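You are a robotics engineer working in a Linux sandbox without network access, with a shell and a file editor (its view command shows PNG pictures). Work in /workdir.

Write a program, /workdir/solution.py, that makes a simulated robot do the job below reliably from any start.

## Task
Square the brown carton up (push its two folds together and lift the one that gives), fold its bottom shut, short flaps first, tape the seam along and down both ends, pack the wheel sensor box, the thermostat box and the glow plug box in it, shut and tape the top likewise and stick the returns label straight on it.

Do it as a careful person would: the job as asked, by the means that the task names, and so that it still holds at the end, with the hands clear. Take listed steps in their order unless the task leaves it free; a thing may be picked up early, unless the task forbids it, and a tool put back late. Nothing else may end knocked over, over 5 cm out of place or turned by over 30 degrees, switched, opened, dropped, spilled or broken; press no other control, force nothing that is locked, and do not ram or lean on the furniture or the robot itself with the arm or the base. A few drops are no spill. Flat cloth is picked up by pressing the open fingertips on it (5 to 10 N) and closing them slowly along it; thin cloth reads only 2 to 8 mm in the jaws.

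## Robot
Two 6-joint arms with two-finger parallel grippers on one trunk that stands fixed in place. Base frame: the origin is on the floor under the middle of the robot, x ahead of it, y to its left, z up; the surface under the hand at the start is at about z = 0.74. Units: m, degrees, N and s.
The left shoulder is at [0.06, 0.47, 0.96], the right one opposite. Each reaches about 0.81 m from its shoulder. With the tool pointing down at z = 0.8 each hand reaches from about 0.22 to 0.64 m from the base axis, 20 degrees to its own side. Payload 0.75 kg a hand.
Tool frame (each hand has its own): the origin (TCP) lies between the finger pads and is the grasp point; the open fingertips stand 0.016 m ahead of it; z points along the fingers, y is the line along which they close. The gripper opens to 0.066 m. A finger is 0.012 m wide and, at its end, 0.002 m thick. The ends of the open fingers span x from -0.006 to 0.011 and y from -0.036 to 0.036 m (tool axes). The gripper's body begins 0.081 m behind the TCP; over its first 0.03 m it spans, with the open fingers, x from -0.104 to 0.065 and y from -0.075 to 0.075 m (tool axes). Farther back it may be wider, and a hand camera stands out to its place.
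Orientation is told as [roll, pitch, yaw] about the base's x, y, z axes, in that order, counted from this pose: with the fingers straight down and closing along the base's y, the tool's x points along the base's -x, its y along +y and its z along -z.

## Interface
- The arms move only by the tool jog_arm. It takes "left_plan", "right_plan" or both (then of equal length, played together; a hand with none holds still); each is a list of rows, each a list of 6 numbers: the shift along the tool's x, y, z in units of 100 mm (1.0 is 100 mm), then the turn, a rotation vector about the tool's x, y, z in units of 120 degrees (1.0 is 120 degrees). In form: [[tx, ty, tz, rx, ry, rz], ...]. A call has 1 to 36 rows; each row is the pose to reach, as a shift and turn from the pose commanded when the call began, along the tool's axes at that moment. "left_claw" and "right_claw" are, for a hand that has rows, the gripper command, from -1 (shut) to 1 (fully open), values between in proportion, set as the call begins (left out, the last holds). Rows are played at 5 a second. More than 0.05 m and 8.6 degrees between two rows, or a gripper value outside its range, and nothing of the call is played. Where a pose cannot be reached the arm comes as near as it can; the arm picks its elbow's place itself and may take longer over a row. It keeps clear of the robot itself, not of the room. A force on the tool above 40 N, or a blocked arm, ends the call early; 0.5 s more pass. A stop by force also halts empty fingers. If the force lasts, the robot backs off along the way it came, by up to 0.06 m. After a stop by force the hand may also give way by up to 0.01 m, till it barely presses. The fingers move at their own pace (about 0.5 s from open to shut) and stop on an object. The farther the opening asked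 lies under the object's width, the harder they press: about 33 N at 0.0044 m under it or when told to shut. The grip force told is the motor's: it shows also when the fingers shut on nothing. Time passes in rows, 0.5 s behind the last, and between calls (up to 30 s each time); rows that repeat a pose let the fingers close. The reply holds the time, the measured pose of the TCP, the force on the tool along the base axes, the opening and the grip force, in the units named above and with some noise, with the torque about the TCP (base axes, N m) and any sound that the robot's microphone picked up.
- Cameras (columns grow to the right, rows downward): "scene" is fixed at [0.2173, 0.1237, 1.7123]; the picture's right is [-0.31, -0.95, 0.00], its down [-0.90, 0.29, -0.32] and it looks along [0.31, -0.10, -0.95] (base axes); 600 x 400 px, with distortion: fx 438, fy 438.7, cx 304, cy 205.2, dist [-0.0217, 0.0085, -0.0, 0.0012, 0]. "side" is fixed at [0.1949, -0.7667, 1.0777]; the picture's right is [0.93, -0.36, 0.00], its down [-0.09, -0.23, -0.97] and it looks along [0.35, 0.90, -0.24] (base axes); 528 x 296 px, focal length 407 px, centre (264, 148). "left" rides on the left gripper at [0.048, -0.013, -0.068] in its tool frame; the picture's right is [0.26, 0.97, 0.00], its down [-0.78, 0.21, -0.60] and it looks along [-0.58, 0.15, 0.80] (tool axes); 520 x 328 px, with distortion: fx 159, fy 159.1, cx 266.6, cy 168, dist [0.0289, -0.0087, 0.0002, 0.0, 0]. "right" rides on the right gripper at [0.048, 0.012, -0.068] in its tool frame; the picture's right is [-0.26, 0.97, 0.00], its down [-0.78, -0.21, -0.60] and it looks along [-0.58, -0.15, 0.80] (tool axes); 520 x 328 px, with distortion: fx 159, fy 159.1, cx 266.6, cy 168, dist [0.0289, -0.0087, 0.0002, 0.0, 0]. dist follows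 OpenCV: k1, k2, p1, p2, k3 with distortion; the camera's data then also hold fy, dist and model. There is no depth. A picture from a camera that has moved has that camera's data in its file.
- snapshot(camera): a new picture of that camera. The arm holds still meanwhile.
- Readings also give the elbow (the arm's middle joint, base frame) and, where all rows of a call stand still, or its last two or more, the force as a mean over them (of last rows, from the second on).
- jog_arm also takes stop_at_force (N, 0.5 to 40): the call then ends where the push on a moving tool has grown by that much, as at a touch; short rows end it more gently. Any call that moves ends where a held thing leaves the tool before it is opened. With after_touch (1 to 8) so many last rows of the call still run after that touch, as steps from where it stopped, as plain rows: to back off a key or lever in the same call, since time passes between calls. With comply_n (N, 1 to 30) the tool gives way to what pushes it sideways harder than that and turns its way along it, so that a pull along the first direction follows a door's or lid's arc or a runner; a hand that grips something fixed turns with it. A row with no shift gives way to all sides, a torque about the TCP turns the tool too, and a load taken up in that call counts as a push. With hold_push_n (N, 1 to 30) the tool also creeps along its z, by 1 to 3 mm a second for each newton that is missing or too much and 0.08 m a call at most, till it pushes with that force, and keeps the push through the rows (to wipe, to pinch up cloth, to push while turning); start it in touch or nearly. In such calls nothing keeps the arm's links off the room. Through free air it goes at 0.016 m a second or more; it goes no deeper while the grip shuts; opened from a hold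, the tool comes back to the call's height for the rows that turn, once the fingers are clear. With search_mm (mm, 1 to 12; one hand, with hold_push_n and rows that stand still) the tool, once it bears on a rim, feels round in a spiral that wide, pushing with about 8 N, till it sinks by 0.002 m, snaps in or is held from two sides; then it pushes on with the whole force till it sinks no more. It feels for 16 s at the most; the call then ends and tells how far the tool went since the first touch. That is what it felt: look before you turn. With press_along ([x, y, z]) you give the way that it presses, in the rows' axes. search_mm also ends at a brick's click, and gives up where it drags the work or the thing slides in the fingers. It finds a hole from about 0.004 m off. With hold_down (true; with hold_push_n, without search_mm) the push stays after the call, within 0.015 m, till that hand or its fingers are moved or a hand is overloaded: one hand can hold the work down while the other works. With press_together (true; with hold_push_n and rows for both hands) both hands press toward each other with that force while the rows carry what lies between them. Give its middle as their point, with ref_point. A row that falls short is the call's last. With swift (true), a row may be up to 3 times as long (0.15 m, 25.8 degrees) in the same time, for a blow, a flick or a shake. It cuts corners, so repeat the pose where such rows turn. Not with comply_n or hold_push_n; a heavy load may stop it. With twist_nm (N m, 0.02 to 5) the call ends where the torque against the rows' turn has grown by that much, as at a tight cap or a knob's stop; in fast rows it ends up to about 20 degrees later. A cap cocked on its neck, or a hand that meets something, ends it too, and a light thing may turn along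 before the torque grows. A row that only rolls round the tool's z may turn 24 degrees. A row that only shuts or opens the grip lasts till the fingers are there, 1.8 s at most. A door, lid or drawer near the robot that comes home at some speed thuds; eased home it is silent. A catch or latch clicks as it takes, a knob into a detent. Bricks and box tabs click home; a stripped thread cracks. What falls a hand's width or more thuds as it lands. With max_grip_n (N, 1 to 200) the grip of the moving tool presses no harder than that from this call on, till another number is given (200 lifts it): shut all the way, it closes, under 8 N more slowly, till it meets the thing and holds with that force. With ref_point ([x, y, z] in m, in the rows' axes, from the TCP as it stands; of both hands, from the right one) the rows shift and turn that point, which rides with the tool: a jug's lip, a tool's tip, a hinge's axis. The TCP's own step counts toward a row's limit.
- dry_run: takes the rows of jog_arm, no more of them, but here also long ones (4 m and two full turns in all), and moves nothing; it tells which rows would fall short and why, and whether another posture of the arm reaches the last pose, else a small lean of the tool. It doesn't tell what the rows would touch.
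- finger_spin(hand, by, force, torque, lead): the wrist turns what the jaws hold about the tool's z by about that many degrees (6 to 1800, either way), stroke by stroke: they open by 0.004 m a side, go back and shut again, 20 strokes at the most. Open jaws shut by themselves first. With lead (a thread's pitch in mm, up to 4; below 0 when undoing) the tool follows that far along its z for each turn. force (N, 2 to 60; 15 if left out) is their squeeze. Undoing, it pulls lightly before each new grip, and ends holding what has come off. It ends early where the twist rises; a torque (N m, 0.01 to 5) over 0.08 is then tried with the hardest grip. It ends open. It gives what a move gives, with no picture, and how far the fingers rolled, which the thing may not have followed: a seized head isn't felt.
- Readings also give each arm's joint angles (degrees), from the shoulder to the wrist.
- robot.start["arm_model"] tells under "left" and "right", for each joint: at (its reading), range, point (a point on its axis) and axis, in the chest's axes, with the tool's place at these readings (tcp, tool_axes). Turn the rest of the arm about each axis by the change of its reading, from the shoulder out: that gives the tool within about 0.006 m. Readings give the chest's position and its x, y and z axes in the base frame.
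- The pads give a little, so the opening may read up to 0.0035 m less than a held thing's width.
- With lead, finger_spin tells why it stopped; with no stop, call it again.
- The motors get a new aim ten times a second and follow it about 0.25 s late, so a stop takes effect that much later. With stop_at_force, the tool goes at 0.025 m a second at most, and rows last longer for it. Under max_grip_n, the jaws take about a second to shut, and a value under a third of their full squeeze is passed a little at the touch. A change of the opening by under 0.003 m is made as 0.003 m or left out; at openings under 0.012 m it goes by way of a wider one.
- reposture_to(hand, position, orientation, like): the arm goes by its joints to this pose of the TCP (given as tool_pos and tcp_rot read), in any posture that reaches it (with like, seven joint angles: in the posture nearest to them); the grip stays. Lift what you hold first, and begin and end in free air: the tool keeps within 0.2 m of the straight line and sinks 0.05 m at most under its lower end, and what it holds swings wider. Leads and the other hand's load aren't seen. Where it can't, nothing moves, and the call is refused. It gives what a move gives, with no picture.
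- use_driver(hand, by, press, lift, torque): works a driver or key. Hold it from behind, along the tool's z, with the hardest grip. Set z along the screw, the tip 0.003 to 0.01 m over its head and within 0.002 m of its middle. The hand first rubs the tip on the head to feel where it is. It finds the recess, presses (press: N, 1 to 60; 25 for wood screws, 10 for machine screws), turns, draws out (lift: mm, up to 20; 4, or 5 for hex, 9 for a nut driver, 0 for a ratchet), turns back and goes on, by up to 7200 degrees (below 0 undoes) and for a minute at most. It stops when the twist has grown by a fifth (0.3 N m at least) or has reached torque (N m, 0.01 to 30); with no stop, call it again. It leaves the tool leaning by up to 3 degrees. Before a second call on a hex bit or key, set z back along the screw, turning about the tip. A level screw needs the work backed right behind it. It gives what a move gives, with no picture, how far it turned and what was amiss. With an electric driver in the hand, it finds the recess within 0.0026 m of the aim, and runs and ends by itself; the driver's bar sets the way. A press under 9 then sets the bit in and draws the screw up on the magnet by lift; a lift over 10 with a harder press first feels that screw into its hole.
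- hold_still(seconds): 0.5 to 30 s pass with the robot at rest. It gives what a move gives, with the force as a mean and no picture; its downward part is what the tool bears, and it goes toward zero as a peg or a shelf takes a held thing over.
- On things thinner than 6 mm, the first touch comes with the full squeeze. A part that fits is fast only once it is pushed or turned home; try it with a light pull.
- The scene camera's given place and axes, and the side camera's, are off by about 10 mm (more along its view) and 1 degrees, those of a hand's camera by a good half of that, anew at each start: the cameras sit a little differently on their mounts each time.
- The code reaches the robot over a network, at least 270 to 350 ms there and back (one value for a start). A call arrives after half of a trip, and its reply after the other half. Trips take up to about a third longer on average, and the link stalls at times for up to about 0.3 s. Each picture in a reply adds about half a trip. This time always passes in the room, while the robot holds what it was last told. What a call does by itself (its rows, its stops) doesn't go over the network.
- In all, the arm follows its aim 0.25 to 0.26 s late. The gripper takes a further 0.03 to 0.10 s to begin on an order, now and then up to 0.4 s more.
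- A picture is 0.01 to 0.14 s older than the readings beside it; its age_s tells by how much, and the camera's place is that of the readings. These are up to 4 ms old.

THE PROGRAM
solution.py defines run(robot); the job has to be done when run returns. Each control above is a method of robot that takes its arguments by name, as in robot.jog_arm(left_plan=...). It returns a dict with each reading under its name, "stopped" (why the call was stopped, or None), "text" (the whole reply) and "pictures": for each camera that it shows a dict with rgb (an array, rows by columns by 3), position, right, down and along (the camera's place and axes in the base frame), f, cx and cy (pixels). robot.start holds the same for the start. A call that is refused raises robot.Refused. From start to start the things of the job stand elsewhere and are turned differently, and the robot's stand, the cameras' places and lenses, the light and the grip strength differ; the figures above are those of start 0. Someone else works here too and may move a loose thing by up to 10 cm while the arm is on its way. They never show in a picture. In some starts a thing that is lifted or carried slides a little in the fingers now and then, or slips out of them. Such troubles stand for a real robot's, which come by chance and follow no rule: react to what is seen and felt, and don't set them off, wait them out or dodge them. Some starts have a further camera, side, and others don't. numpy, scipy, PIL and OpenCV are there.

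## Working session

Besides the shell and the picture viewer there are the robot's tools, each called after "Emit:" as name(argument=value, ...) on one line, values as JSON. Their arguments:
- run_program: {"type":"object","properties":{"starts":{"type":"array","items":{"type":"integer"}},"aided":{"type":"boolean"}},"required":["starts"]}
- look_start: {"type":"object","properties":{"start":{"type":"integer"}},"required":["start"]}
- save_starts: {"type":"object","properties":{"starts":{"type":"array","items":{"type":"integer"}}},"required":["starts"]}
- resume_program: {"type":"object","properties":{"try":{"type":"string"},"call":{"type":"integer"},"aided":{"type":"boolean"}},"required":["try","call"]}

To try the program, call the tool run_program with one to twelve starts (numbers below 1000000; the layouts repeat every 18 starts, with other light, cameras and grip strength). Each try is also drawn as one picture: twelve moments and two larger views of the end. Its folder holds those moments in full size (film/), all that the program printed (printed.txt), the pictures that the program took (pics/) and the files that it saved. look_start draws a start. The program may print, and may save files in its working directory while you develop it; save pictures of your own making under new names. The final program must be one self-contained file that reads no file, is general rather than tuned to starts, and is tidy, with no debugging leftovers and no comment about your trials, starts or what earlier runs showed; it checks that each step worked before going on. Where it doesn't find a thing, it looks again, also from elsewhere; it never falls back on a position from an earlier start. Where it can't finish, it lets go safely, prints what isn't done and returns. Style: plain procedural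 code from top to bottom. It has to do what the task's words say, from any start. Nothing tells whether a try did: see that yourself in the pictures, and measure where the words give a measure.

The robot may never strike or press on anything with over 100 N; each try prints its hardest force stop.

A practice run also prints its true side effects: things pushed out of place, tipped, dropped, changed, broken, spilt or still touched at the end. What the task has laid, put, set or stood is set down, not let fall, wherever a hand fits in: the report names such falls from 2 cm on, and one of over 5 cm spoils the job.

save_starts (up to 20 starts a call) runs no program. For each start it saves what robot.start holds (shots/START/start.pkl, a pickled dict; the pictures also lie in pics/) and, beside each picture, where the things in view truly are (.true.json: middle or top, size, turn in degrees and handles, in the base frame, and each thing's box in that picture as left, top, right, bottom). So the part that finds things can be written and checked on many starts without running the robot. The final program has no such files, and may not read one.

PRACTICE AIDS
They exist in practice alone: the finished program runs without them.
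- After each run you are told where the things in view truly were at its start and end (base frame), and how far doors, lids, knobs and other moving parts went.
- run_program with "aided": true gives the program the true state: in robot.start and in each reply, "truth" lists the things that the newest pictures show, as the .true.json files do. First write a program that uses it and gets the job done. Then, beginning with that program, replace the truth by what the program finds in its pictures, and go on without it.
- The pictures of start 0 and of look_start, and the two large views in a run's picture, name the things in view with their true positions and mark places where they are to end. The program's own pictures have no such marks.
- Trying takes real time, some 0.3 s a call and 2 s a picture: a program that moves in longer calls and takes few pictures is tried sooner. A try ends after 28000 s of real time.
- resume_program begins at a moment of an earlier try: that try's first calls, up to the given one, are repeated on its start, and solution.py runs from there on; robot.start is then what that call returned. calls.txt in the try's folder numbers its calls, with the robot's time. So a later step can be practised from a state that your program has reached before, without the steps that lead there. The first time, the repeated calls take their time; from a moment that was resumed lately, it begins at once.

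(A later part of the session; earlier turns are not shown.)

```bash
cd /workdir && cat src/0_geometry.py src/1_things.py src/2_arm.py
```

```text
"""Square up, tape, pack, shut and label a returns carton with two arms."""
from collections import namedtuple
from functools import cache, partial
from itertools import groupby, product
from types import SimpleNamespace

import cv2
import numpy as np
from scipy.ndimage import maximum_filter
from scipy.spatial.transform import Rotation

# ---------------------------------------------------------------- geometry
# Lengths are in m and angles in degrees. A pose is a pair (position, rotation matrix).

X, Y, Z = np.eye(3)
SIDE = {"left": 1, "right": -1}
DOWN = np.diag([-1.0, 1.0, -1.0])
BENCH = 0.74
norm = np.linalg.norm


class Trouble(Exception):
    """A step did not go as planned."""


def vec(*parts):
    return np.array(parts, float)


def unit(v):
    return v / norm(v, axis=-1, keepdims=True)


def sin(deg):
    return np.sin(np.radians(deg))


def cos(deg):
    return np.cos(np.radians(deg))


def heading(v):
    return np.degrees(np.arctan2(v[1], v[0]))


def wrap(deg, period=360):
    return (deg + period / 2) % period - period / 2


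def spin(axis, deg=1.0):
    return Rotation.from_rotvec(np.multiply.outer(deg, axis), degrees=True).as_matrix()


def turn_between(a, b):
    """The rotation vector, in the axes of a, that turns a into b."""
    return Rotation.from_matrix(a.T @ b).as_rotvec(degrees=True)


def alike(a, b):
    return norm(a[0] - b[0]) < 0.014 and norm(turn_between(a[1], b[1])) < 10


def blend(a, b, share):
    return a[0] + (b[0] - a[0]) * share, a[1] @ spin(turn_between(a[1], b[1]), share)


def compose(a, b):
    """Pose b, given in the axes of pose a, in the axes that a is given in."""
    return a[0] + a[1] @ b[0], a[1] @ b[1]


def inverse(a):
    return -a[0] @ a[1], a[1].T


def shifted(pose, shift):
    return pose[0] + shift, pose[1]


def pointing(azimuth, dip, roll=0):
    """Tool axes with the fingers along an azimuth, dipped below level, and the camera under them."""
    return spin(Z, azimuth) @ spin(Y, dip - 90) @ DOWN @ spin(Z, roll)


def tip_at(point, axes, x=0.0, y=0.0):
    """The tool pose that puts the spot (x, y) of the fingertips' plane on a point."""
    return point - axes @ vec(x, y, 0.016), axes
# ---------------------------------------------------------------- the things
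# A thing is a list of blocks in its own axes. Its state holds its place, its roll, pitch and yaw,
# and the angles of its creases. The state of a held thing counts from the tool.

LONG, WIDE, TALL, FLAP, BOARD = 0.24, 0.17, 0.101, 0.086, 0.0037
END, FLANK = (LONG + BOARD) / 2, (WIDE + BOARD) / 2
LONG_HINGE, SHORT_HINGE = TALL / 2, TALL / 2 - 0.004
WALL, LID = END + BOARD / 2, LONG_HINGE + BOARD / 2
ROLLER = 0.012
BOXES = {"wheel sensor box": ("teal", vec(0.095, 0.052, 0.036)),
         "thermostat box": ("orange", vec(0.075, 0.055, 0.04)),
         "glow plug box": ("purple", vec(0.11, 0.046, 0.028))}
# Where a state holds what. Each end of the carton lists its two short flaps, then its two long ones.
PITCH, YAW, SHEAR = 4, 5, 6
FLAPS = {-1: [7, 8, 9, 10], 1: [11, 12, 13, 14]}

Block = namedtuple("Block", "middle half colour axes sides", defaults=(None, np.eye(3), 4))


def carton_blocks(state):
    """Eight flaps and four walls. The seam runs along y and the top faces z."""
    slant = vec(-sin(state[SHEAR]), -cos(state[SHEAR]), 0)
    sides = [(-s * slant, WIDE, s * Y * LONG / 2, SHORT_HINGE) for s in (1, -1)]
    sides += [(s * Y, LONG, s * slant * WIDE / 2, LONG_HINGE) for s in (-1, 1)]
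    walls, flaps = [], []
    for along, width, inside, hinge in sides:
        axes = np.c_[along, -Z, np.cross(Z, along)]
        walls.append(Block(inside + axes[:, 2] * BOARD / 2, vec(width / 2, hinge, BOARD / 2), "brown", axes))
    for end in FLAPS:
        for wall, angle in zip(walls, state[FLAPS[end]]):
            axes = wall.axes @ spin(X, end * angle)
            middle = wall.middle + end * (Z * wall.half[1] - axes[:, 1] * FLAP / 2)
            flaps.append(Block(middle, vec(wall.half[0] - 0.0025, FLAP / 2, BOARD / 2), "brown", axes))
    return flaps + walls


def gun_blocks(_):
    """Hub, roll, handle and roller. The roller is at the origin and the handle runs along x."""
    return [Block(vec(0.1025, 0.06, 0), vec(0.036, 0.036, 0.025), "red", sides=24),
            Block(vec(0.1025, 0.06, 0), vec(0.0543, 0.0543, 0.0238), "orange", sides=24),
            Block(vec(0.2265, 0.033, 0), vec(0.065, 0.0096, 0.0155), "red"),
            Block(vec(0.003, 0.006, 0), vec(0.017, 0.02, 0.029))]


def label_blocks(_):
    return [Block(vec(0, 0, 0), vec(0.057, 0.038, 0.0002), "white")]


def feeder_blocks(_):
    return [Block(vec(0, 0, 0), vec(0.058, 0.059, 0.036), "slate")]


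def leaflet_blocks(_):
    """The leaning board, from the middle of its lower edge."""
    axes = spin(Y, -60)
    return [Block(axes[:, 0] * 0.1515 + Z * 0.004, vec(0.1515, 0.2105, 0.001), "white", axes)]


def box_blocks(name, state):
    """A box; of one that lies in the carton, only its top, as its sides are in the dark there."""
    colour, size = BOXES[name]
    if state[2] - size[2] / 2 > BENCH + BOARD:
        return [Block(Z * size / 2, size / 2 * (1, 1, 0.01), colour)]
    return [Block(vec(0, 0, 0), size / 2, colour)]


SHAPES = {"carton": carton_blocks, "gun": gun_blocks, "label": label_blocks, "feeder": feeder_blocks,
          "leaflet": leaflet_blocks, **{name: partial(box_blocks, name) for name in BOXES}}


def thing(shape, *state):
    return SimpleNamespace(shape=shape, state=vec(*state), holder=None, home=None)


def pose_of(state):
    return state[:3].copy(), Rotation.from_euler("xyz", state[3:6], degrees=True).as_matrix()


def set_pose(state, pose):
    state[:6] = *pose[0], *Rotation.from_matrix(pose[1]).as_euler("xyz", degrees=True)


def resting_height(name, state):
    """How high a thing's origin is when, turned as in a state, it has its lowest corner on the bench."""
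    up = pose_of(state)[1][2]
    return BENCH - min(block.middle @ up - abs(up @ block.axes) @ block.half for block in SHAPES[name](state))


def on_bench(name, state):
    state = vec(*state)
    state[2] = resting_height(name, state)
    return state


things = {}
job = SimpleNamespace(placed=[], failures=0)
# ---------------------------------------------------------------- the arms

LINKS = np.array([[0, 0, 0], [0.05955, 0, 0.3], [0, 0, 0.3], [0, 0, 0], [0, 0, 0], [0, 0, 0.1997]])
ROWS = 36
LOW = vec(-175, -104, 2, -175, -105, -175)
HIGH = vec(175, 70, 160, 175, 126, 175)
LEVERS = vec(1.5, 1.5, 1.2, 0.8, 1, 0.8)
# Balls (x, y, z, radius) in tool axes that cover the hand's body and one shut finger.
BODY = np.array([[-0.08, 0, -0.112, 0.033], [-0.045, 0, -0.12, 0.028], [0.048, 0, -0.08, 0.026],
                 [0, 0.033, -0.108, 0.03], [0, -0.033, -0.108, 0.03], [0, 0, -0.148, 0.042],
                 [0, 0, -0.197, 0.036]])
FINGER = np.array([[0, 0.002, 0.01, 0.005], [0.003, 0.005, -0.01, 0.009],
                   [0.008, 0.01, -0.035, 0.015], [0.008, 0.019, -0.066, 0.025]])

arm = {hand: SimpleNamespace(
    q=None,                  # the joint readings that the last move was meant to give
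    aim=None,                # the commanded pose
    lag=np.zeros(6),         # on which side of its friction each joint rests, -1 to 1
    fix=np.zeros(12),        # offsets of the joints, and shift (mm) and turn of the camera
    weight=0.0,              # of what is held, N
    held=np.zeros((0, 4)),   # balls that cover what is held, the first at its middle
) for hand in SIDE}
link = SimpleNamespace(robot=None, now={}, heard="")
FIXTURES = {"bench": Block(vec(0.7, 0, BENCH - 0.1), vec(0.53, 1, 0.1)),
            "trunk": Block(vec(0, 0, 0.5), vec(0.178, 0.7, 0.338)),
            "rack": Block(vec(0, 0.9, 1), vec(0.5, 0.3, 1))}


def call(control, **arguments):
    reply = getattr(link.robot, control)(**arguments)
    link.now.update(reply)
    link.heard += "".join(line for line in reply["text"].splitlines() if line.startswith("heard"))
    return reply


def shoulder(hand):
    return vec(0.06, 0.47 * SIDE[hand], 0.96)


def chain(hand, q):
    """The joints' points and the TCP, the joints' axes, and the tool's axes, for one or many postures."""
    roll = -SIDE[hand] * Z
    points, axes, frame = [shoulder(hand) + 0 * q[..., :3]], [], np.eye(3)
    for i, axis in enumerate((roll, Y, Y, roll, Y, roll)):
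        frame = frame @ spin(axis, q[..., i])
        axes.append(frame @ axis)
        points.append(points[-1] + frame @ LINKS[i])
    return points, axes, frame


def tool(hand, q):
    points, _, frame = chain(hand, q)
    return points[-1], frame


def postures(hand, pose):
    """The two postures that give a tool pose, or none."""
    wrist = pose[0] - pose[1] @ LINKS[5] - shoulder(hand)
    span, upper, fore = norm(wrist), norm(LINKS[1]), norm(LINKS[2])
    if span >= upper + fore:
        return []
    crook = np.degrees(np.arctan2(LINKS[1, 0], LINKS[1, 2]))
    elbow = np.degrees(np.arccos((span**2 - upper**2 - fore**2) / (2 * upper * fore))) + crook
    lean = np.degrees(np.arccos(wrist[2] / span)
                      - np.arccos((span**2 + upper**2 - fore**2) / (2 * upper * span))) - crook
    m = (spin(Z, heading(wrist)) @ spin(Y, lean + elbow)).T @ pose[1]
    a, b, c = heading(m[:, 2]), np.degrees(np.arccos(min(m[2, 2], 1))), heading(m[2] * [-1, 1, 0])
    s = -SIDE[hand]
    return [vec(s * heading(wrist), lean, elbow, s * wrap(a + k), b * cos(k), s * wrap(c + k)) for k in (0, 180)]


def posture_near(hand, pose, q):
    found = [q + wrap(other - q) for other in postures(hand, pose)]
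    if not found:
        raise Trouble(f"a pose is out of the {hand} hand's reach")
    return min(found, key=lambda other: abs(other - q).sum())


def read_pose(hand):
    angles = link.now[hand + "_tcp_rot"]
    return vec(*link.now[hand + "_tool_pos"]), Rotation.from_euler("xyz", angles, degrees=True).as_matrix() @ DOWN


def read_joints(hand):
    """The joint readings, refined by the finer reading of the tool's pose."""
    coarse = np.delete(link.now[hand + "_joint angles"], 2)
    return posture_near(hand, read_pose(hand), coarse) if postures(hand, read_pose(hand)) else coarse


def opening(hand):
    return link.now[hand + "_opening"]


def actual(hand):
    """Where the tool is."""
    return tool(hand, read_joints(hand) + arm[hand].fix[:6])


def meant_joints(hand):
    return arm[hand].q + arm[hand].fix[:6]


def meant(hand, shift=0):
    """Where the tool was last sent, or a pose shifted from there."""
    position, axes = tool(hand, meant_joints(hand))
    return position + shift, axes


def aim_for(hand, q, lag):
    """The pose to command so that the soft joints, with their sag and friction, come to read q."""
    points, axes, frame = chain(hand, q)
    weights = [(1, 7.8, (points[1] + points[2]) / 2), (2, 7.8, (points[2] + points[3]) / 2),
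               (4, 9.8, points[4] + frame[:, 2] * 0.08)]
    weights += [(5, arm[hand].weight, points[6] + frame @ ball[:3]) for ball in arm[hand].held[:1]]
    torque = vec(*[sum(weight * np.cross(axes[j], middle - points[j])[2]
                       for last, weight, middle in weights if j <= last) for j in range(6)])
    sag = torque * vec(0, 0.18, 0.08, 0.5, 0.35, 0.5)
    friction = vec(0.19, 0.54, 0.14, 0.2, 0.25, 0.2) + abs(torque) * vec(0, 0.075, 0.075, 0.1, 0.15, 0)
    return tool(hand, q + sag + lag * friction)


def settle(hand):
    """Take the readings of a hand that hangs free as the start of its next move."""
    arm[hand].q = read_joints(hand)
    arm[hand].aim = aim_for(hand, arm[hand].q, arm[hand].lag)


def follow(paths, **options):
    """Play lists of postures, one for each hand, as rows."""
    rows = {hand: [(arm[hand].q, arm[hand].lag, arm[hand].aim)] for hand in paths}
    for step in zip(*paths.values()):
        ends, parts = {}, 1
        for hand, q in zip(paths, step):
            q = q - arm[hand].fix[:6]
            before, lag, aim = rows[hand][-1]
            lag = np.clip(lag + (q - before) / 0.08, -1, 1)
            end = aim_for(hand, q, lag)
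            ends[hand] = q, lag, aim, end
            parts = max(parts, 1 + int(max(norm(end[0] - aim[0]) / 0.049, norm(turn_between(aim[1], end[1])) / 8.5)))
        for hand, (q, lag, aim, end) in ends.items():
            rows[hand] += [(q, lag, blend(aim, end, (k + 1) / parts)) for k in range(parts)]
    for first in range(1, max(map(len, rows.values())), ROWS):
        for hand in paths:
            origin, frame = arm[hand].aim
            batch = rows[hand][first:first + ROWS]
            options[hand + "_plan"] = [np.r_[(position - origin) @ frame * 10, turn_between(frame, axes) / 120].tolist()
                                       for _, _, (position, axes) in batch]
        reply = call("jog_arm", **options)
        if reply["stopped"] or "out of reach" in reply["text"]:
            for hand in paths:
                settle(hand)
            raise Trouble(reply["stopped"] or "a move fell short")
        for hand in paths:
            arm[hand].q, arm[hand].lag, arm[hand].aim = rows[hand][first:first + ROWS][-1]


def swing(hand, path):
    """Follow postures with one arm. Rows cannot take the wrist through straight, so there it goes by its joints."""
    path = [q for q in path[:-1] if abs(q - arm[hand].fix[:6])[4] > 4] + [path[-1]]
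    for side, part in groupby(path, key=lambda q: q[4] > arm[hand].fix[4]):
        part = list(part)
        if side != (arm[hand].q[4] > 0):
            q = part[0] - arm[hand].fix[:6]
            position, axes = aim_for(hand, q, arm[hand].lag)
            call("reposture_to", hand=hand, position=position.tolist(), like=np.insert(q, 2, 0).tolist(),
                 orientation=Rotation.from_matrix(axes @ DOWN).as_euler("xyz", degrees=True).tolist())
            arm[hand].q, arm[hand].aim = q, (position, axes)
        follow({hand: part})


def claw(width):
    return float(np.clip(width / 0.033 - 1, -1, 1))


def move(ways, step=0.02, turn=6, pause=0, free=False, jaws=None, **options):
    """Take one hand or both along straight lines through a pose or a list of poses.

    With free, the hands are known to end in free air. jaws is the opening to set.
    """
    paths = {hand: [meant_joints(hand)] for hand in ways}
    for stage in zip(*[way if isinstance(way, list) else [way] for way in ways.values()]):
        legs = {hand: (tool(hand, paths[hand][-1]), pose) for hand, pose in zip(ways, stage)}
        count = 1 + int(max(max(norm(b[0] - a[0]) / step, norm(turn_between(a[1], b[1])) / turn)
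                            for a, b in legs.values()))
        for (hand, (a, b)), k in product(legs.items(), range(count)):
            paths[hand].append(posture_near(hand, blend(a, b, (k + 1) / count), paths[hand][-1]))
    if jaws is not None:
        options.update({hand + "_claw": claw(jaws) for hand in ways})
    follow({hand: path[1:] + path[-1:] * pause for hand, path in paths.items()}, **options)
    if free:
        for hand in ways:
            settle(hand)


def balls(hand, q, jaws=None):
    """Middles and radii of balls that cover the forearm, the hand and its load, for many postures."""
    finger = FINGER + vec(0, (opening(hand) if jaws is None else jaws) / 2, 0, 0)
    local = np.vstack([BODY, finger, finger * [1, -1, 1, 1], arm[hand].held])
    points, _, frames = chain(hand, q)
    forearm = np.stack([points[3] + (points[2] - points[3]) * k / 6 for k in range(1, 7)], axis=1)
    middles = points[6][:, None] + np.einsum("nij,kj->nki", frames, local[:, :3])
    return np.concatenate([middles, forearm], axis=1), np.r_[local[:, 3], [0.032] * 6]


def place(name, joints=None):
    """The pose of a thing; of a held one, with its arm at these joint readings or else where it was sent."""
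    pose, hand = pose_of(things[name].state), things[name].holder
    if hand is None:
        return pose
    return compose(tool(hand, (joints[hand] if joints else arm[hand].q) + arm[hand].fix[:6]), pose)


def blocks(name, joints=None):
    """The blocks of a thing or fixture in the base frame."""
    if name in FIXTURES:
        return [FIXTURES[name]]
    position, axes = place(name, joints)
    return [block._replace(middle=position + axes @ block.middle, axes=axes @ block.axes)
            for block in things[name].shape(things[name].state)]


def distance(points, block):
    beyond = abs((points - block.middle) @ block.axes) - block.half
    return norm(np.maximum(beyond, 0), axis=-1) + np.minimum(beyond.max(axis=-1), 0)


def gaps(hand, q, jaws=None, ignore=()):
    """For many postures, the gap to each block around and to the other arm."""
    middles, radii = balls(hand, q, jaws)
    around = [*FIXTURES, *[name for name in things if not things[name].holder]]
    found = [distance(middles, block) for name in around if name not in ignore for block in blocks(name)]
    found.append(norm(middles - shoulder(hand) + Z * 0.04, axis=2) - 0.11)
    for other in SIDE:
        if other != hand and other not in ignore:
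            theirs, sizes = balls(other, meant_joints(other)[None])
            found.append((norm(middles[:, :, None] - theirs, axis=3) - sizes).min(axis=2) - 0.012)
    return (np.array(found) - radii).min(axis=2).T


def postures_along(hand, poses, start):
    path = [start]
    for pose in poses:
        path.append(posture_near(hand, pose, path[-1]))
    return np.array(path[1:])


def best_posture(hand, poses, jaws=None, ignore=()):
    """The posture from which a hand best gets through some poses, and the room it has (below 0: none)."""
    dense = poses[:1] + [blend(a, b, k / 3) for a, b in zip(poses, poses[1:]) for k in (1, 2, 3)]
    found = [(None, -np.inf)]
    if all(postures(hand, pose) for pose in dense):
        for start in sorted(postures(hand, poses[0]), key=lambda q: norm(q - arm[hand].q)):
            path = postures_along(hand, dense, start)
            read = path - arm[hand].fix[:6]
            spare = min((read - LOW).min() - 4, (HIGH - read).min() - 4, read[:, 2].min() - 22,
                        (read[:, 4] * np.sign(start[4])).min() - 5, (path[:, 4] * np.sign(start[4])).min() - 5)
            if spare > 0:
                found.append((start, min(0.012, spare / 400, gaps(hand, path, jaws, ignore).min())))
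    return max(found, key=lambda pair: pair[1])


def room(hand, poses, jaws=None, touching=("carton",)):
    """How much room a hand has along some poses, apart from what it is meant to touch."""
    return best_posture(hand, poses, jaws, ("bench", *touching, *SIDE))[1]


def roomiest(hand, ways, jaws=None, touching=("carton",)):
    """The first of some ways that leaves a hand enough room, or else the best of them."""
    return max(ways, key=lambda way: min(room(hand, way, jaws, touching), 0.008))


def between_postures(a, b, step):
    """Postures from a to b. Where the wrist passes through straight, it alone moves."""
    stops = [a, b]
    if a[4] * b[4] < 0:
        straight = a + (b - a) * a[4] / (a[4] - b[4])
        stops[1:1] = [straight + np.eye(6)[4] * np.clip(end[4], -8, 8) for end in (a, b)]
    return np.vstack([np.linspace(a, b, 2 + int(norm((b - a) * LEVERS) / step))[1:]
                      for a, b in zip(stops, stops[1:])])


def route(hand, start, end):
    """Postures through which an arm gets from start to end clear of everything: two trees grow till they meet."""
    least = np.minimum(0.02, gaps(hand, np.array([start, end])).min(axis=0) - 0.002)

    def clear(a, b):
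        return (gaps(hand, between_postures(a, b, 2.5)) > least).all()

    def nearest(tree, q):
        return min(tree, key=lambda branch: norm((branch[-1] - q) * LEVERS))

    def cut_corners(path):
        path = np.vstack([path[0], *[np.linspace(a, b, 6)[1:] for a, b in zip(path, path[1:])]])
        kept = [0]
        while kept[-1] < len(path) - 1:
            ahead = (k for k in range(len(path) - 1, kept[-1], -1) if clear(path[kept[-1]], path[k]))
            kept.append(next((k for k in ahead if abs(path[k][4]) > 12 or k == len(path) - 1), kept[-1] // 5 * 5 + 5))
        return path[kept]

    if clear(start, end):
        return [start, end]
    dice, trees, found = np.random.default_rng(int(link.now["time_s"])), ([[start]], [[end]]), []
    for count in range(2400):
        own, other = trees[count % 2], trees[1 - count % 2]
        aim = start + dice.uniform(-0.3, 1.3, 1).clip(0, 1) * (end - start)
        aim += dice.normal([0, -8, -3, 0, 0, 0], 12) * dice.uniform(1, 1.5 + count / 300)
        branch = nearest(own, aim)
        via = branch[-1] + (aim - branch[-1]) * min(1, dice.choice((8, 20, 60)) / norm(aim - branch[-1]))
        via = via.clip(LOW + [8, 8, 23, 8, 8, 8], HIGH - 6)
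        if max(via[4] * np.sign([start[4], end[4]])) > 12 and clear(branch[-1], via):
            own.append(branch + [via])
            if clear(via, nearest(other, via)[-1]):
                found.append(cut_corners(cut_corners(nearest(trees[1], via) + nearest(trees[0], via)[::-1])[::-1]))
        if len(found) > 8 - count / 50 and found:
            return min(found, key=lambda path: norm(np.diff(path, axis=0) * LEVERS, axis=1).sum())
    raise Trouble(f"the {hand} arm finds no clear way")


def withdraw(hand):
    """Take a hand that is close to something straight away from it."""
    position, axes = meant(hand)
    now = gaps(hand, meant_joints(hand)[None])[0]
    if now.min() > 0.015:
        return
    found = []
    for direction in (Z, -axes[:, 2], Z - axes[:, 2], *(spin(Z, np.arange(0, 360, 45)) @ vec(1, 0, 0.5))):
        way = [(position + unit(direction) * far, axes) for far in (0.005, 0.01, 0.02, 0.035, 0.05)]
        if postures(hand, way[-1]):
            path = postures_along(hand, way, meant_joints(hand))
            after = gaps(hand, path)
            worse = np.minimum(after - np.minimum(now, 0.005), 0).min()
            found.append((((path > LOW + 3) & (path < HIGH - 3)).all(), after[-1].min() + 5 * worse, way[-1]))
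    move({hand: max(found, key=lambda option: option[:2])[2]}, step=0.008, free=True)


def travel(hand, end):
    """Bring an arm through free air to a posture, more slowly with a load."""
    if abs(meant_joints(hand) - end).max() > 10:
        withdraw(hand)
    stops = route(hand, meant_joints(hand), end)
    swing(hand, np.vstack([between_postures(a, b, 45 / (5 + arm[hand].weight)) for a, b in zip(stops, stops[1:])]))
    settle(hand)
    if abs(meant_joints(hand) - end).max() > 45:
        raise Trouble(f"the {hand} arm took another posture")


def set_jaws(hands, width, pause=3, **options):
    move({hand: meant(hand) for hand in hands}, jaws=width, pause=pause, **options)


def grip(hands, force, least, most):
    """Shut the jaws, and open them again unless they stop on something of the expected width."""
    before = min(map(opening, hands))
    set_jaws(hands, 0, pause=9, max_grip_n=force)
    for hand in hands:
        if not least <= opening(hand) <= most:
            set_jaws(hands, before)
            raise Trouble(f"the {hand} hand got no proper grip")


def begin_way(hand, poses, jaws=None, touching=("carton",)):
    """Bring a hand to the first of some poses, in a posture that serves for them all."""
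    end, space = best_posture(hand, poses, jaws, ("bench", *touching, *SIDE))
    if space < -0.004:
        raise Trouble(f"the {hand} hand has no room or reach for its work")
    if jaws is not None and abs(jaws - opening(hand)) > 0.003:
        withdraw(hand)
        set_jaws([hand], jaws, pause=2, max_grip_n=200)
    travel(hand, end)


def rest(hand):
    """Park a hand beside its shoulder, out of the scene camera's view of the bench."""
    pose = vec(0.24, 0.47 * SIDE[hand], 1.0), pointing(0, 85)
    if not alike(meant(hand), pose):
        begin_way(hand, [pose])


def hold(hand, name, weight):
    """Note that a thing now rides with a hand."""
    state = things[name].state
    things[name].home, things[name].holder, arm[hand].weight = pose_of(state), hand, weight
    set_pose(state, compose(inverse(actual(hand)), pose_of(state)))
    position, axes = pose_of(state)
    cover = []
    for block in things[name].shape(state):
        radius, longest = np.median(block.half), block.half.argmax()
        ends = np.linspace(-1, 1, 1 + 2 * int(block.half.max() / radius / 1.3)) * (block.half.max() - 0.8 * radius)
        cover += [np.r_[position + axes @ (block.middle + block.axes[:, longest] * end), radius * 1.1]
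                  for end in sorted(ends * (len(ends) > 1), key=abs)]
    arm[hand].held = np.array(cover)


def unhold(name):
    """Note that a thing no longer rides with its hand."""
    hand = things[name].holder
    set_pose(things[name].state, place(name))
    things[name].holder, arm[hand].weight, arm[hand].held = None, 0.0, np.zeros((0, 4))
```

```bash
cd /workdir && cat src/3_sight.py src/4_find.py
```

```text
# ---------------------------------------------------------------- seeing
# Things are found by laying the outlines of their blocks on the edges in the pictures.

# Lowest and highest hue, saturation and brightness, once the bench's brown has been made neutral.
COLOURS = {"brown": ((22, 0.28, 0.08), (48, 1, 2)), "orange": ((13, 0.64, 0.07), (40, 1, 2)),
           "red": ((-15, 0.2, 0.12), (11, 1, 2)), "teal": ((160, 0.3, 0.05), (205, 1, 2)),
           "purple": ((245, 0.25, 0.1), (290, 1, 2)), "white": ((-60, 0, 0.55), (300, 0.2, 2)),
           "slate": ((170, 0.05, 0), (260, 0.7, 0.45)),
           "dark": ((-60, 0, 0), (300, 1, 0.12)), "grey": ((-60, 0, 0), (300, 0.25, 0.55))}
BROWN = vec(1, 0.8, 0.53)
scene_fix = np.zeros(6)


def snapshot(camera, shrink=1):
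    """A new picture with all that is needed to measure in it. Shrinking sharpens what is too near to be in focus."""
    picture = call("snapshot", camera=camera)["pictures"][camera]
    rgb = cv2.resize(np.float32(picture["rgb"]) / 255, None, fx=1 / shrink, fy=1 / shrink, interpolation=cv2.INTER_AREA)
    rgb = cv2.GaussianBlur(rgb, (0, 0), 0.6)
    wood = rgb[cv2.inRange(cv2.cvtColor(rgb, cv2.COLOR_RGB2HSV), (20, 0.25, 0.2), (60, 0.62, 1)) > 0]
    if wood.size > rgb.size / 20:
        gain = BROWN / np.median(wood, axis=0)
        rgb *= gain / gain[1]
    hsv = cv2.cvtColor(rgb, cv2.COLOR_RGB2HSV)
    hsv[..., 0] = (hsv[..., 0] + 60) % 360 - 60
    mount = vec(*picture["position"]), np.c_[picture["right"], picture["down"], picture["along"]]
    view = SimpleNamespace(
        camera=camera, mount=compose(inverse(read_pose(camera)), mount) if camera in SIDE else mount,
        focal=vec(picture["f"], picture.get("fy", picture["f"])) / shrink,
        centre=(vec(picture["cx"], picture["cy"]) + 0.5) / shrink - 0.5,
        lens=picture.get("dist", [0] * 4)[:4], joints={hand: read_joints(hand) for hand in SIDE},
        lab=cv2.cvtColor(rgb.clip(0, 1), cv2.COLOR_RGB2LAB) * np.float32([1, 1.5, 1.5]),
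        shows={name: np.float32(cv2.inRange(hsv, *limits) > 0) for name, limits in COLOURS.items()})
    for lettered in ("teal", "purple"):
        solid = cv2.morphologyEx(view.shows[lettered], cv2.MORPH_OPEN, np.ones((3, 3)))
        view.shows[lettered] = np.maximum(view.shows[lettered], cv2.morphologyEx(solid, cv2.MORPH_CLOSE, np.ones((13, 13))))
    arms = arms_in(view) * np.maximum(view.shows["dark"], view.shows["grey"])
    view.free = 1 - cv2.dilate(cv2.erode(arms, np.ones((3, 3))), np.ones((1 + 8 // shrink,) * 2), borderValue=1)
    return view


def eye(view):
    """The pose of the camera that took a view."""
    if view.camera not in SIDE:
        return compose(view.mount, (scene_fix[:3] / 1000, spin(scene_fix[3:])))
    fix = arm[view.camera].fix
    return compose(tool(view.camera, view.joints[view.camera] + fix[:6]),
                   (view.mount[0] + fix[6:9] / 1000, spin(fix[9:]) @ view.mount[1]))


def project(view, points):
    position, axes = eye(view)
    local = (points - position) @ axes
    x, y = np.moveaxis(local[..., :2] / np.maximum(local[..., 2:], 1e-3), -1, 0)
    (k1, k2, p1, p2), r2 = view.lens, np.minimum(x * x + y * y, 4.5)
    gain = 1 + r2 * (k1 + r2 * k2) + 2 * np.clip(p1 * y + p2 * x, -0.1, 0.1)
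    return np.stack([x * gain + p2 * r2, y * gain + p1 * r2], axis=-1) * view.focal + view.centre


def sample(image, pixels):
    """An image's values at a list or a table of pixels; 0 outside it."""
    values = np.zeros(pixels.shape[:-1] + image.shape[2:], np.float32)
    if len(pixels):
        values.flat = cv2.remap(image, np.float32(pixels).reshape(len(pixels), -1, 2), None, cv2.INTER_LINEAR)
    return values


def arms_in(view):
    """A mask of where the arms may show."""
    position, axes = eye(view)
    rows, columns = view.lab.shape[:2]
    grid = (np.dstack(np.meshgrid(np.arange(2, columns, 4), np.arange(2, rows, 4))) - view.centre) / view.focal
    rays = unit(np.dstack([grid, np.ones(grid.shape[:2])])) @ axes.T
    mask = np.zeros(grid.shape[:2], np.float32)
    for hand, q in view.joints.items():
        middles, radii = balls(hand, (q + arm[hand].fix[:6])[None])
        away = middles[0] - position
        along = np.maximum(rays @ away.T, 0)
        spans = norm(away, axis=1)
        mask[(spans**2 - along**2 < np.minimum(radii + 0.015, spans * 0.7)**2 * (spans > radii)).any(axis=2)] = 1
    return cv2.resize(mask, (columns, rows), interpolation=cv2.INTER_NEAREST)


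@cache
def edge_spots(half, sides, spacing):
    """Spots along the edges of a block: place, direction and the two faces that meet there."""
    angles = np.arange(sides) * 360 / sides
    faces = spin(Z, angles) @ X / half
    corners = spin(Z, angles - 180 / sides) @ X * half / cos(180 / sides)
    spots = []
    for k in range(sides):
        up = Z * half[2]
        edges = [(corners[k - 1] + s * up, corners[k] + s * up, s * Z / half[2]) for s in (1, -1)]
        for a, b, face in edges + [(corners[k] - up, corners[k] + up, faces[k])]:
            count = round(norm(b - a) / spacing)
            spots += [(a + (b - a) * (i + 0.5) / count, unit(b - a), faces[k - 1], face) for i in range(count)]
    return np.array(spots)


def ray_enters(position, rays, block):
    """At what multiple of their length some rays enter a block; infinite where they miss it."""
    start, steps = (position - block.middle) @ block.axes, rays @ block.axes + 1e-12
    enter = ((-np.sign(steps) * block.half - start) / steps).max(axis=1)
    leave = ((np.sign(steps) * block.half - start) / steps).min(axis=1)
    return np.where((enter < leave) & (leave > 0), enter, np.inf)


def outline(view, name):
    """The spots where the outline of a thing should show, with the way out of it in the picture."""
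    position, parts, found = eye(view)[0], blocks(name, view.joints), []
    for index, block in enumerate(parts):
        spots = edge_spots(tuple(block.half), block.sides, 0.008 if norm(position - block.middle) > 0.1 else 0.002)
        facing = spots[:, 2:] @ ((position - block.middle) @ block.axes) > 1
        spots = spots[(facing[:, 0] != facing[:, 1]) & bool(block.colour)]
        found.append((np.full(len(spots), index), spots[:, 0] / block.half, *(spots.swapaxes(0, 1)[:2] @ block.axes.T)))
    part, local, out, along = map(np.concatenate, zip(*found))
    points = np.array([block.middle for block in parts])[part] + out
    rays = points - position
    aside = unit(np.cross(rays, along))
    aside *= np.sign((aside * out).sum(axis=1, keepdims=True)) * norm(rays, axis=1, keepdims=True) / view.focal[0]
    keep = rays @ eye(view)[1][:, 2] > 0.02
    for index, block in enumerate(parts):
        parallel = np.array([abs(other.axes[:, 2] @ block.axes[:, 2]) > 0.95 for other in parts])[part]
        behind = (ray_enters(position, rays + aside, block) - 1) * norm(rays, axis=1)
        keep &= (part == index) | (behind > 0.05 * parallel * (name == "carton"))
    for block in [block for other in things if other != name for block in blocks(other, view.joints)]:
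        keep &= ray_enters(position, rays, block) > 0.995
    pixels = project(view, points)
    normals = unit((project(view, points + along * 1e-4) - pixels)[:, ::-1] * [1, -1] + 1e-12)
    normals *= np.sign((normals * (project(view, points + aside) - pixels)).sum(axis=1, keepdims=True))
    return SimpleNamespace(part=part[keep], local=local[keep], points=points[keep], pixels=pixels[keep],
                           normals=normals[keep], colours=np.array([block.colour for block in parts])[part[keep]])


def contrast(view, pixels, normals, colour):
    """How sharply a patch of a colour ends at some pixels, going along the normals."""
    across, along = (norm(sample(view.lab, pixels + step) - sample(view.lab, pixels - step), axis=-1)
                     for step in (normals * 0.7, normals[..., ::-1] * [0.7, -0.7]))
    inside, outside = (sample(view.shows[colour], pixels + normals * reach) for reach in (-1.5, 2))
    return np.maximum(across - along, 0) * inside * (1 - 0.9 * outside * (colour != "brown")) * sample(view.free, pixels)


def belief(strength):
    return strength**2 / (strength**2 + 6)


def match(view, name, window):
    """The outline's spots that the arms leave free, each with the edge found within some pixels of it."""
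    spots = outline(view, name)
    free = sample(view.free, spots.pixels) > 0.5
    spots = SimpleNamespace(**{key: values[free] for key, values in vars(spots).items()})
    offsets = np.arange(-window, window + 0.1, 0.25 if window < 5 else 1)
    pixels = spots.pixels[:, None] + spots.normals[:, None] * offsets[:, None]
    strength = np.zeros(pixels.shape[:2])
    for colour in set(spots.colours):
        own = spots.colours == colour
        strength[own] = contrast(view, pixels[own], spots.normals[own, None], colour)
    merit = belief(strength) * (strength >= maximum_filter(strength, (1, 7))) * np.exp(-(offsets / window)**2 / 2)
    spots.edges, spots.belief = pixels[np.arange(len(pixels)), merit.argmax(axis=1)], merit.max(axis=1)
    return spots


def agreement(views, name):
    """The share of a thing's outline that lies on edges. An outline that hardly shows counts for little."""
    beliefs = np.concatenate([match(view, name, 2).belief for view in views])
    return beliefs.sum() / (len(beliefs) + 6)


def fit(views, names, unknowns, windows):
    """Adjust unknowns, pairs of an array and how far off it may be, till the outlines lie on the edges."""
    slots = [(values, i, spreads[i]) for values, spreads in unknowns for i in np.flatnonzero(spreads)]
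    gone = np.zeros(len(slots))

    def misses():
        parts = [Block(*map(np.array, zip(*blocks(name, views[0].joints)))) for name in names]
        found = []
        for view, matches in zip(views, marks):
            points = [block.middle[m.part] + np.einsum("nij,nj->ni", block.axes[m.part], m.local * block.half[m.part])
                      for block, m in zip(parts, matches)]
            found.append(project(view, np.concatenate(points)))
        return ((np.concatenate(found) - edges) * normals).sum(axis=1)

    for window in windows:
        marks = [[match(view, name, window) for name in names] for view in views]
        edges, normals, beliefs = map(np.concatenate, zip(*[(m.edges, m.normals, m.belief) for row in marks for m in row]))
        now, slopes, step = misses(), [], np.zeros(len(slots))
        for values, i, spread in slots:
            values[i] += spread / 100
            slopes.append((misses() - now) * 100)
            values[i] -= spread / 100
        slopes = np.array(slopes)
        for _ in range(12):
            weighted = slopes * 0.3 * beliefs / (1 + ((now + step @ slopes) / (window / 3))**2) / (window / 2)**2
            step = -np.linalg.solve(weighted @ slopes.T + np.eye(len(slots)), weighted @ now + gone)
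        gone += step
        for (values, i, spread), part in zip(slots, step):
            values[i] += spread * part


def search(view, name, reach):
    """The three states, within a reach in x, y and yaw, in which a thing's outline best suits a view."""
    state = things[name].state
    guess = state.copy()
    size = max(norm(block.middle) + norm(block.half) for block in things[name].shape(state))
    xs, ys, yaws = (np.linspace(-limit, limit, 1 + 2 * int(limit / step + 0.5))
                    for limit, step in zip(reach, (0.007, 0.007, min(0.5 / size, 10))))
    shifts = np.stack(np.meshgrid(xs, ys, 0, indexing="ij"), axis=-1)[:, :, 0]
    grid = np.dstack(np.meshgrid(np.arange(view.lab.shape[1]), np.arange(view.lab.shape[0])))

    @cache
    def edge_map(colour, sector):
        edges = belief(contrast(view, grid, vec(cos(sector * 20), sin(sector * 20)), colour)) + 0.3 * (1 - view.free)
        return cv2.GaussianBlur(maximum_filter(cv2.blur(np.float32(edges), (2, 2)), 3), (0, 0), 1) - np.float32(0.3)

    scores = np.zeros((len(yaws), len(xs), len(ys)))
    for score, yaw in zip(scores, yaws):
        state[YAW] = guess[YAW] + yaw
        spots, first = outline(view, name), blocks(name)[0]
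        likely = sample(cv2.blur(view.shows[first.colour], (15, 15)) + 1 - view.free, project(view, first.middle + shifts)) > 0.1
        chosen = slice(None, None, 1 + len(spots.points) // 120)
        for point, normal, colour in zip(spots.points[chosen], spots.normals[chosen], spots.colours[chosen]):
            values = sample(edge_map(colour, round(heading(normal) / 20) % 18), project(view, point + shifts[likely]))
            score[likely] += values / len(spots.points[chosen])
    state[:] = guess
    peaks = np.argsort(-scores * (scores >= maximum_filter(scores, 5)), axis=None)[:3]
    return [guess + np.r_[shifts[i, j], 0, 0, yaws[k], 0 * guess[6:]] for k, i, j in zip(*np.unravel_index(peaks, scores.shape))]
# ---------------------------------------------------------------- finding the things

SURE = 0.55
# Where and how each thing is first looked for: a state, and how far in x, y and yaw it may be from that.
AREAS = {"carton": (on_bench("carton", [0.48, 0, 0, 0, 90, 0, 2] + [0] * 8), (0.2, 0.25, 45)),
         "gun": (on_bench("gun", [0.5, -0.45, 0, 180, 0, 90]), (0.3, 0.3, 70)),
         "label": (vec(0.45, -0.35, BENCH + 0.075, 0, 0, 0), (0.27, 0.27, 60)),
         "leaflet": (vec(0.75, 0, BENCH, 0, 0, 0), (0.22, 0.3, 35)),
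         **{name: (on_bench(name, [0.5, 0.2, 0, 0, 0, 0]), (0.33, 0.5, 90)) for name in BOXES}}
# Viewpoints (x, y, z, azimuth, dip, roll) of the left hand; those of the right are their mirror images.
VIEWPOINTS = [(0.4, 0.4, 1.0, 0, 80, 0), (0.51, 0.31, 0.92, -120, 60, 0), (0.51, 0.16, 0.91, -120, 60, 0),
              (0.34, 0.04, 0.91, 0, 60, 0), (0.37, 0.03, 0.92, 0, 60, 90), (0.32, 0.06, 0.89, 0, 40, 180),
              (0.33, 0.14, 0.89, 30, 40, 180), (0.47, 0.34, 0.9, -90, 40, 180), (0.51, 0.27, 0.93, -120, 60, 180)]


def scan_flaps(views, flaps):
    """Give some flaps the angles at which their outlines suit the views best."""
    state, angles, scores = things["carton"].state, np.arange(-26, 112, 4), []
    expected = state[flaps]
    for angle in angles:
        state[flaps] = angle
        merit = sum(np.bincount(m.part, m.belief - 0.45, 12) for m in [match(view, "carton", 3) for view in views])
        scores.append(merit[np.subtract(flaps, SHEAR + 1)] - abs(angle - expected) / 15)
    state[flaps] = angles[np.argmax(scores, axis=0)]


def polish(views, name):
    """Settle a thing's state on the edges near it, and tell how well it then agrees with the views."""
    state = things[name].state
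    creases = 2 * (state[SHEAR:] < [180] + [80] * 8) * (state[SHEAR] > 10) if name == "carton" else []
    fit(views, [name], [(state, [0.01, 0.01, 0, 0, 0, 5, *creases])], (8, 5, 3, 2))
    return agreement(views, name)


def locate(views, name, guesses, reach, sure=SURE):
    """Give a thing the best state within reach of some guesses, if that is sure."""
    state, found = things[name].state, [(sure, things[name].state.copy())]
    for guess in guesses:
        state[:] = guess
        for start in [guess] + search(views[0], name, reach):
            state[:] = start
            found.append((polish(views, name), state.copy()))
    score, state[:] = max(found, key=lambda pair: pair[0])
    return score > sure


def usual_reach(name):
    return 0.11, 0.11, 90 if name in BOXES else 30


def look(name, hands=(), guesses=None):
    """Find a thing anew, near where it is expected, and give the views that it was found in."""
    views = [snapshot(camera) for camera in ("scene", *hands)]
    guesses = guesses or [things[name].state.copy()]
    for view in sorted(views, key=lambda view: view.camera == "scene" and in_view(view, name) < 0.5):
        if locate([view] + [other for other in views if other is not view], name, guesses, usual_reach(name)):
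            keep_track(views)
            return views
    raise Trouble(f"the {name} is not seen where it should be")


def keep_track(views):
    """Follow the things that wait on the bench, as they may have been moved."""
    for name in ("gun", "label", *BOXES):
        if not things[name].holder and name not in job.placed:
            showing = [view for view in views if in_view(view, name) > 0.7][:1]
            if showing and agreement(showing, name) < SURE:
                locate(showing, name, [things[name].state.copy()], usual_reach(name), 0.65)
            if name == "label":
                place_feeder()


def in_view(view, name):
    """The share of a thing's outline that is in a picture and not behind an arm."""
    free = sample(view.free, outline(view, name).pixels)
    return free.sum() / max(len(free), 1)


def view_from(hand, viewpoint):
    """A list of the hand's view from a viewpoint; empty where there is no room."""
    x, y, z, azimuth, dip, roll = viewpoint
    way = [(vec(x, y * SIDE[hand], z), pointing(azimuth * SIDE[hand], dip, roll * SIDE[hand]))]
    if room(hand, way, 0.066, ()) < 0.01:
        return []
    begin_way(hand, way, 0.066, ())
    return [snapshot(hand)]


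def hunt(name, guesses, reach):
    """Look for a thing with the arms out of the way, and then with the hands' cameras."""
    for hand in SIDE:
        rest(hand)
    found = locate([snapshot("scene")], name, guesses, reach)
    for hand in sorted(SIDE, key=lambda hand: -SIDE[hand] * guesses[0][1]):
        for viewpoint in (0.36, 0.4, 1.05, 0, 75, 0), (0.3, 0.28, 1.12, -50, 60, 0):
            if not found:
                views = view_from(hand, viewpoint)
                found = views and locate(views, name, guesses, reach)
        rest(hand)
    if not found:
        raise Trouble(f"the {name} is not found")


def seek(name, guesses=None):
    """Find a thing anew while both hands are free."""
    guesses = guesses or [things[name].state.copy()]
    try:
        look(name, guesses=guesses)
    except Trouble:
        hunt(name, guesses, (0.25, 0.35, 90) if name in BOXES else (0.18, 0.18, 50))


def approach(name, plan, jaws, touching=()):
    """Bring hands to the ways that a plan gives for a thing, and follow the thing if it moved meanwhile."""
    for _ in range(4):
        before = plan()
        for hand, way in before.items():
            begin_way(hand, way, jaws, (name, *touching))
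        look(name, before)
        ways = plan()
        if all(alike(ways[hand][0], way[0]) for hand, way in before.items()):
            return ways
    raise Trouble(f"the {name} does not stay in its place")


def survey():
    """Find all things, and find the errors of the cameras and joints from many views of them."""
    things.clear()
    for hand in SIDE:
        rest(hand)
    views = [snapshot("scene")]
    for name, (guess, reach) in AREAS.items():
        things[name] = thing(SHAPES[name], *guess)
        if not locate(views, name, [guess], reach):
            hunt(name, [guess], reach)
    for hand in SIDE:
        views += [view for viewpoint in VIEWPOINTS for view in view_from(hand, viewpoint)]
        rest(hand)
    errors = [(arm[hand].fix, [0.4, 0.4, 0.4, 3, 3, 3, 6, 6, 6, 0.5, 0.5, 0.5]) for hand in SIDE]
    places = [(found.state, [0.03, 0.03, 0, 0, 0, 3]) for found in things.values()]
    fit(views, list(things), errors + places + [(scene_fix, [12, 12, 20, 1, 1, 1])], (30, 30, 20, 20, 12, 8, 4, 3, 2, 2))
    if min(agreement(views, name) for name in things) < SURE:
        raise Trouble("the cameras do not agree on where the things are")
    place_feeder()


def place_feeder():
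    position, axes = place("label")
    things["feeder"] = thing(feeder_blocks, *position + axes @ vec(0.026, 0, -0.038), 0, 0, heading(axes[:, 0]))


def look_in_hand(name, cameras=()):
    """See how a held thing sits between the fingers, in which it may have slid."""
    state, before, found = things[name].state, things[name].state.copy(), []
    views = [snapshot(things[name].holder, 2), *map(snapshot, cameras)]
    for slide, tilt in product((0, -0.015, 0.015), (0, -10, 10)):
        set_pose(state, compose((X * slide, spin(Y, tilt)), pose_of(before)))
        fit(views, [name], [(state, [0.01, 0.0005, 0.015, 0.5, 5, 0.5])], (16, 12, 8, 4, 3))
        found.append((agreement(views, name), state.copy()))
    score, state[:] = max(found, key=lambda pair: pair[0])
    if score < 0.25:
        state[:] = before
        raise Trouble(f"the {name} is not seen in the hand")
```

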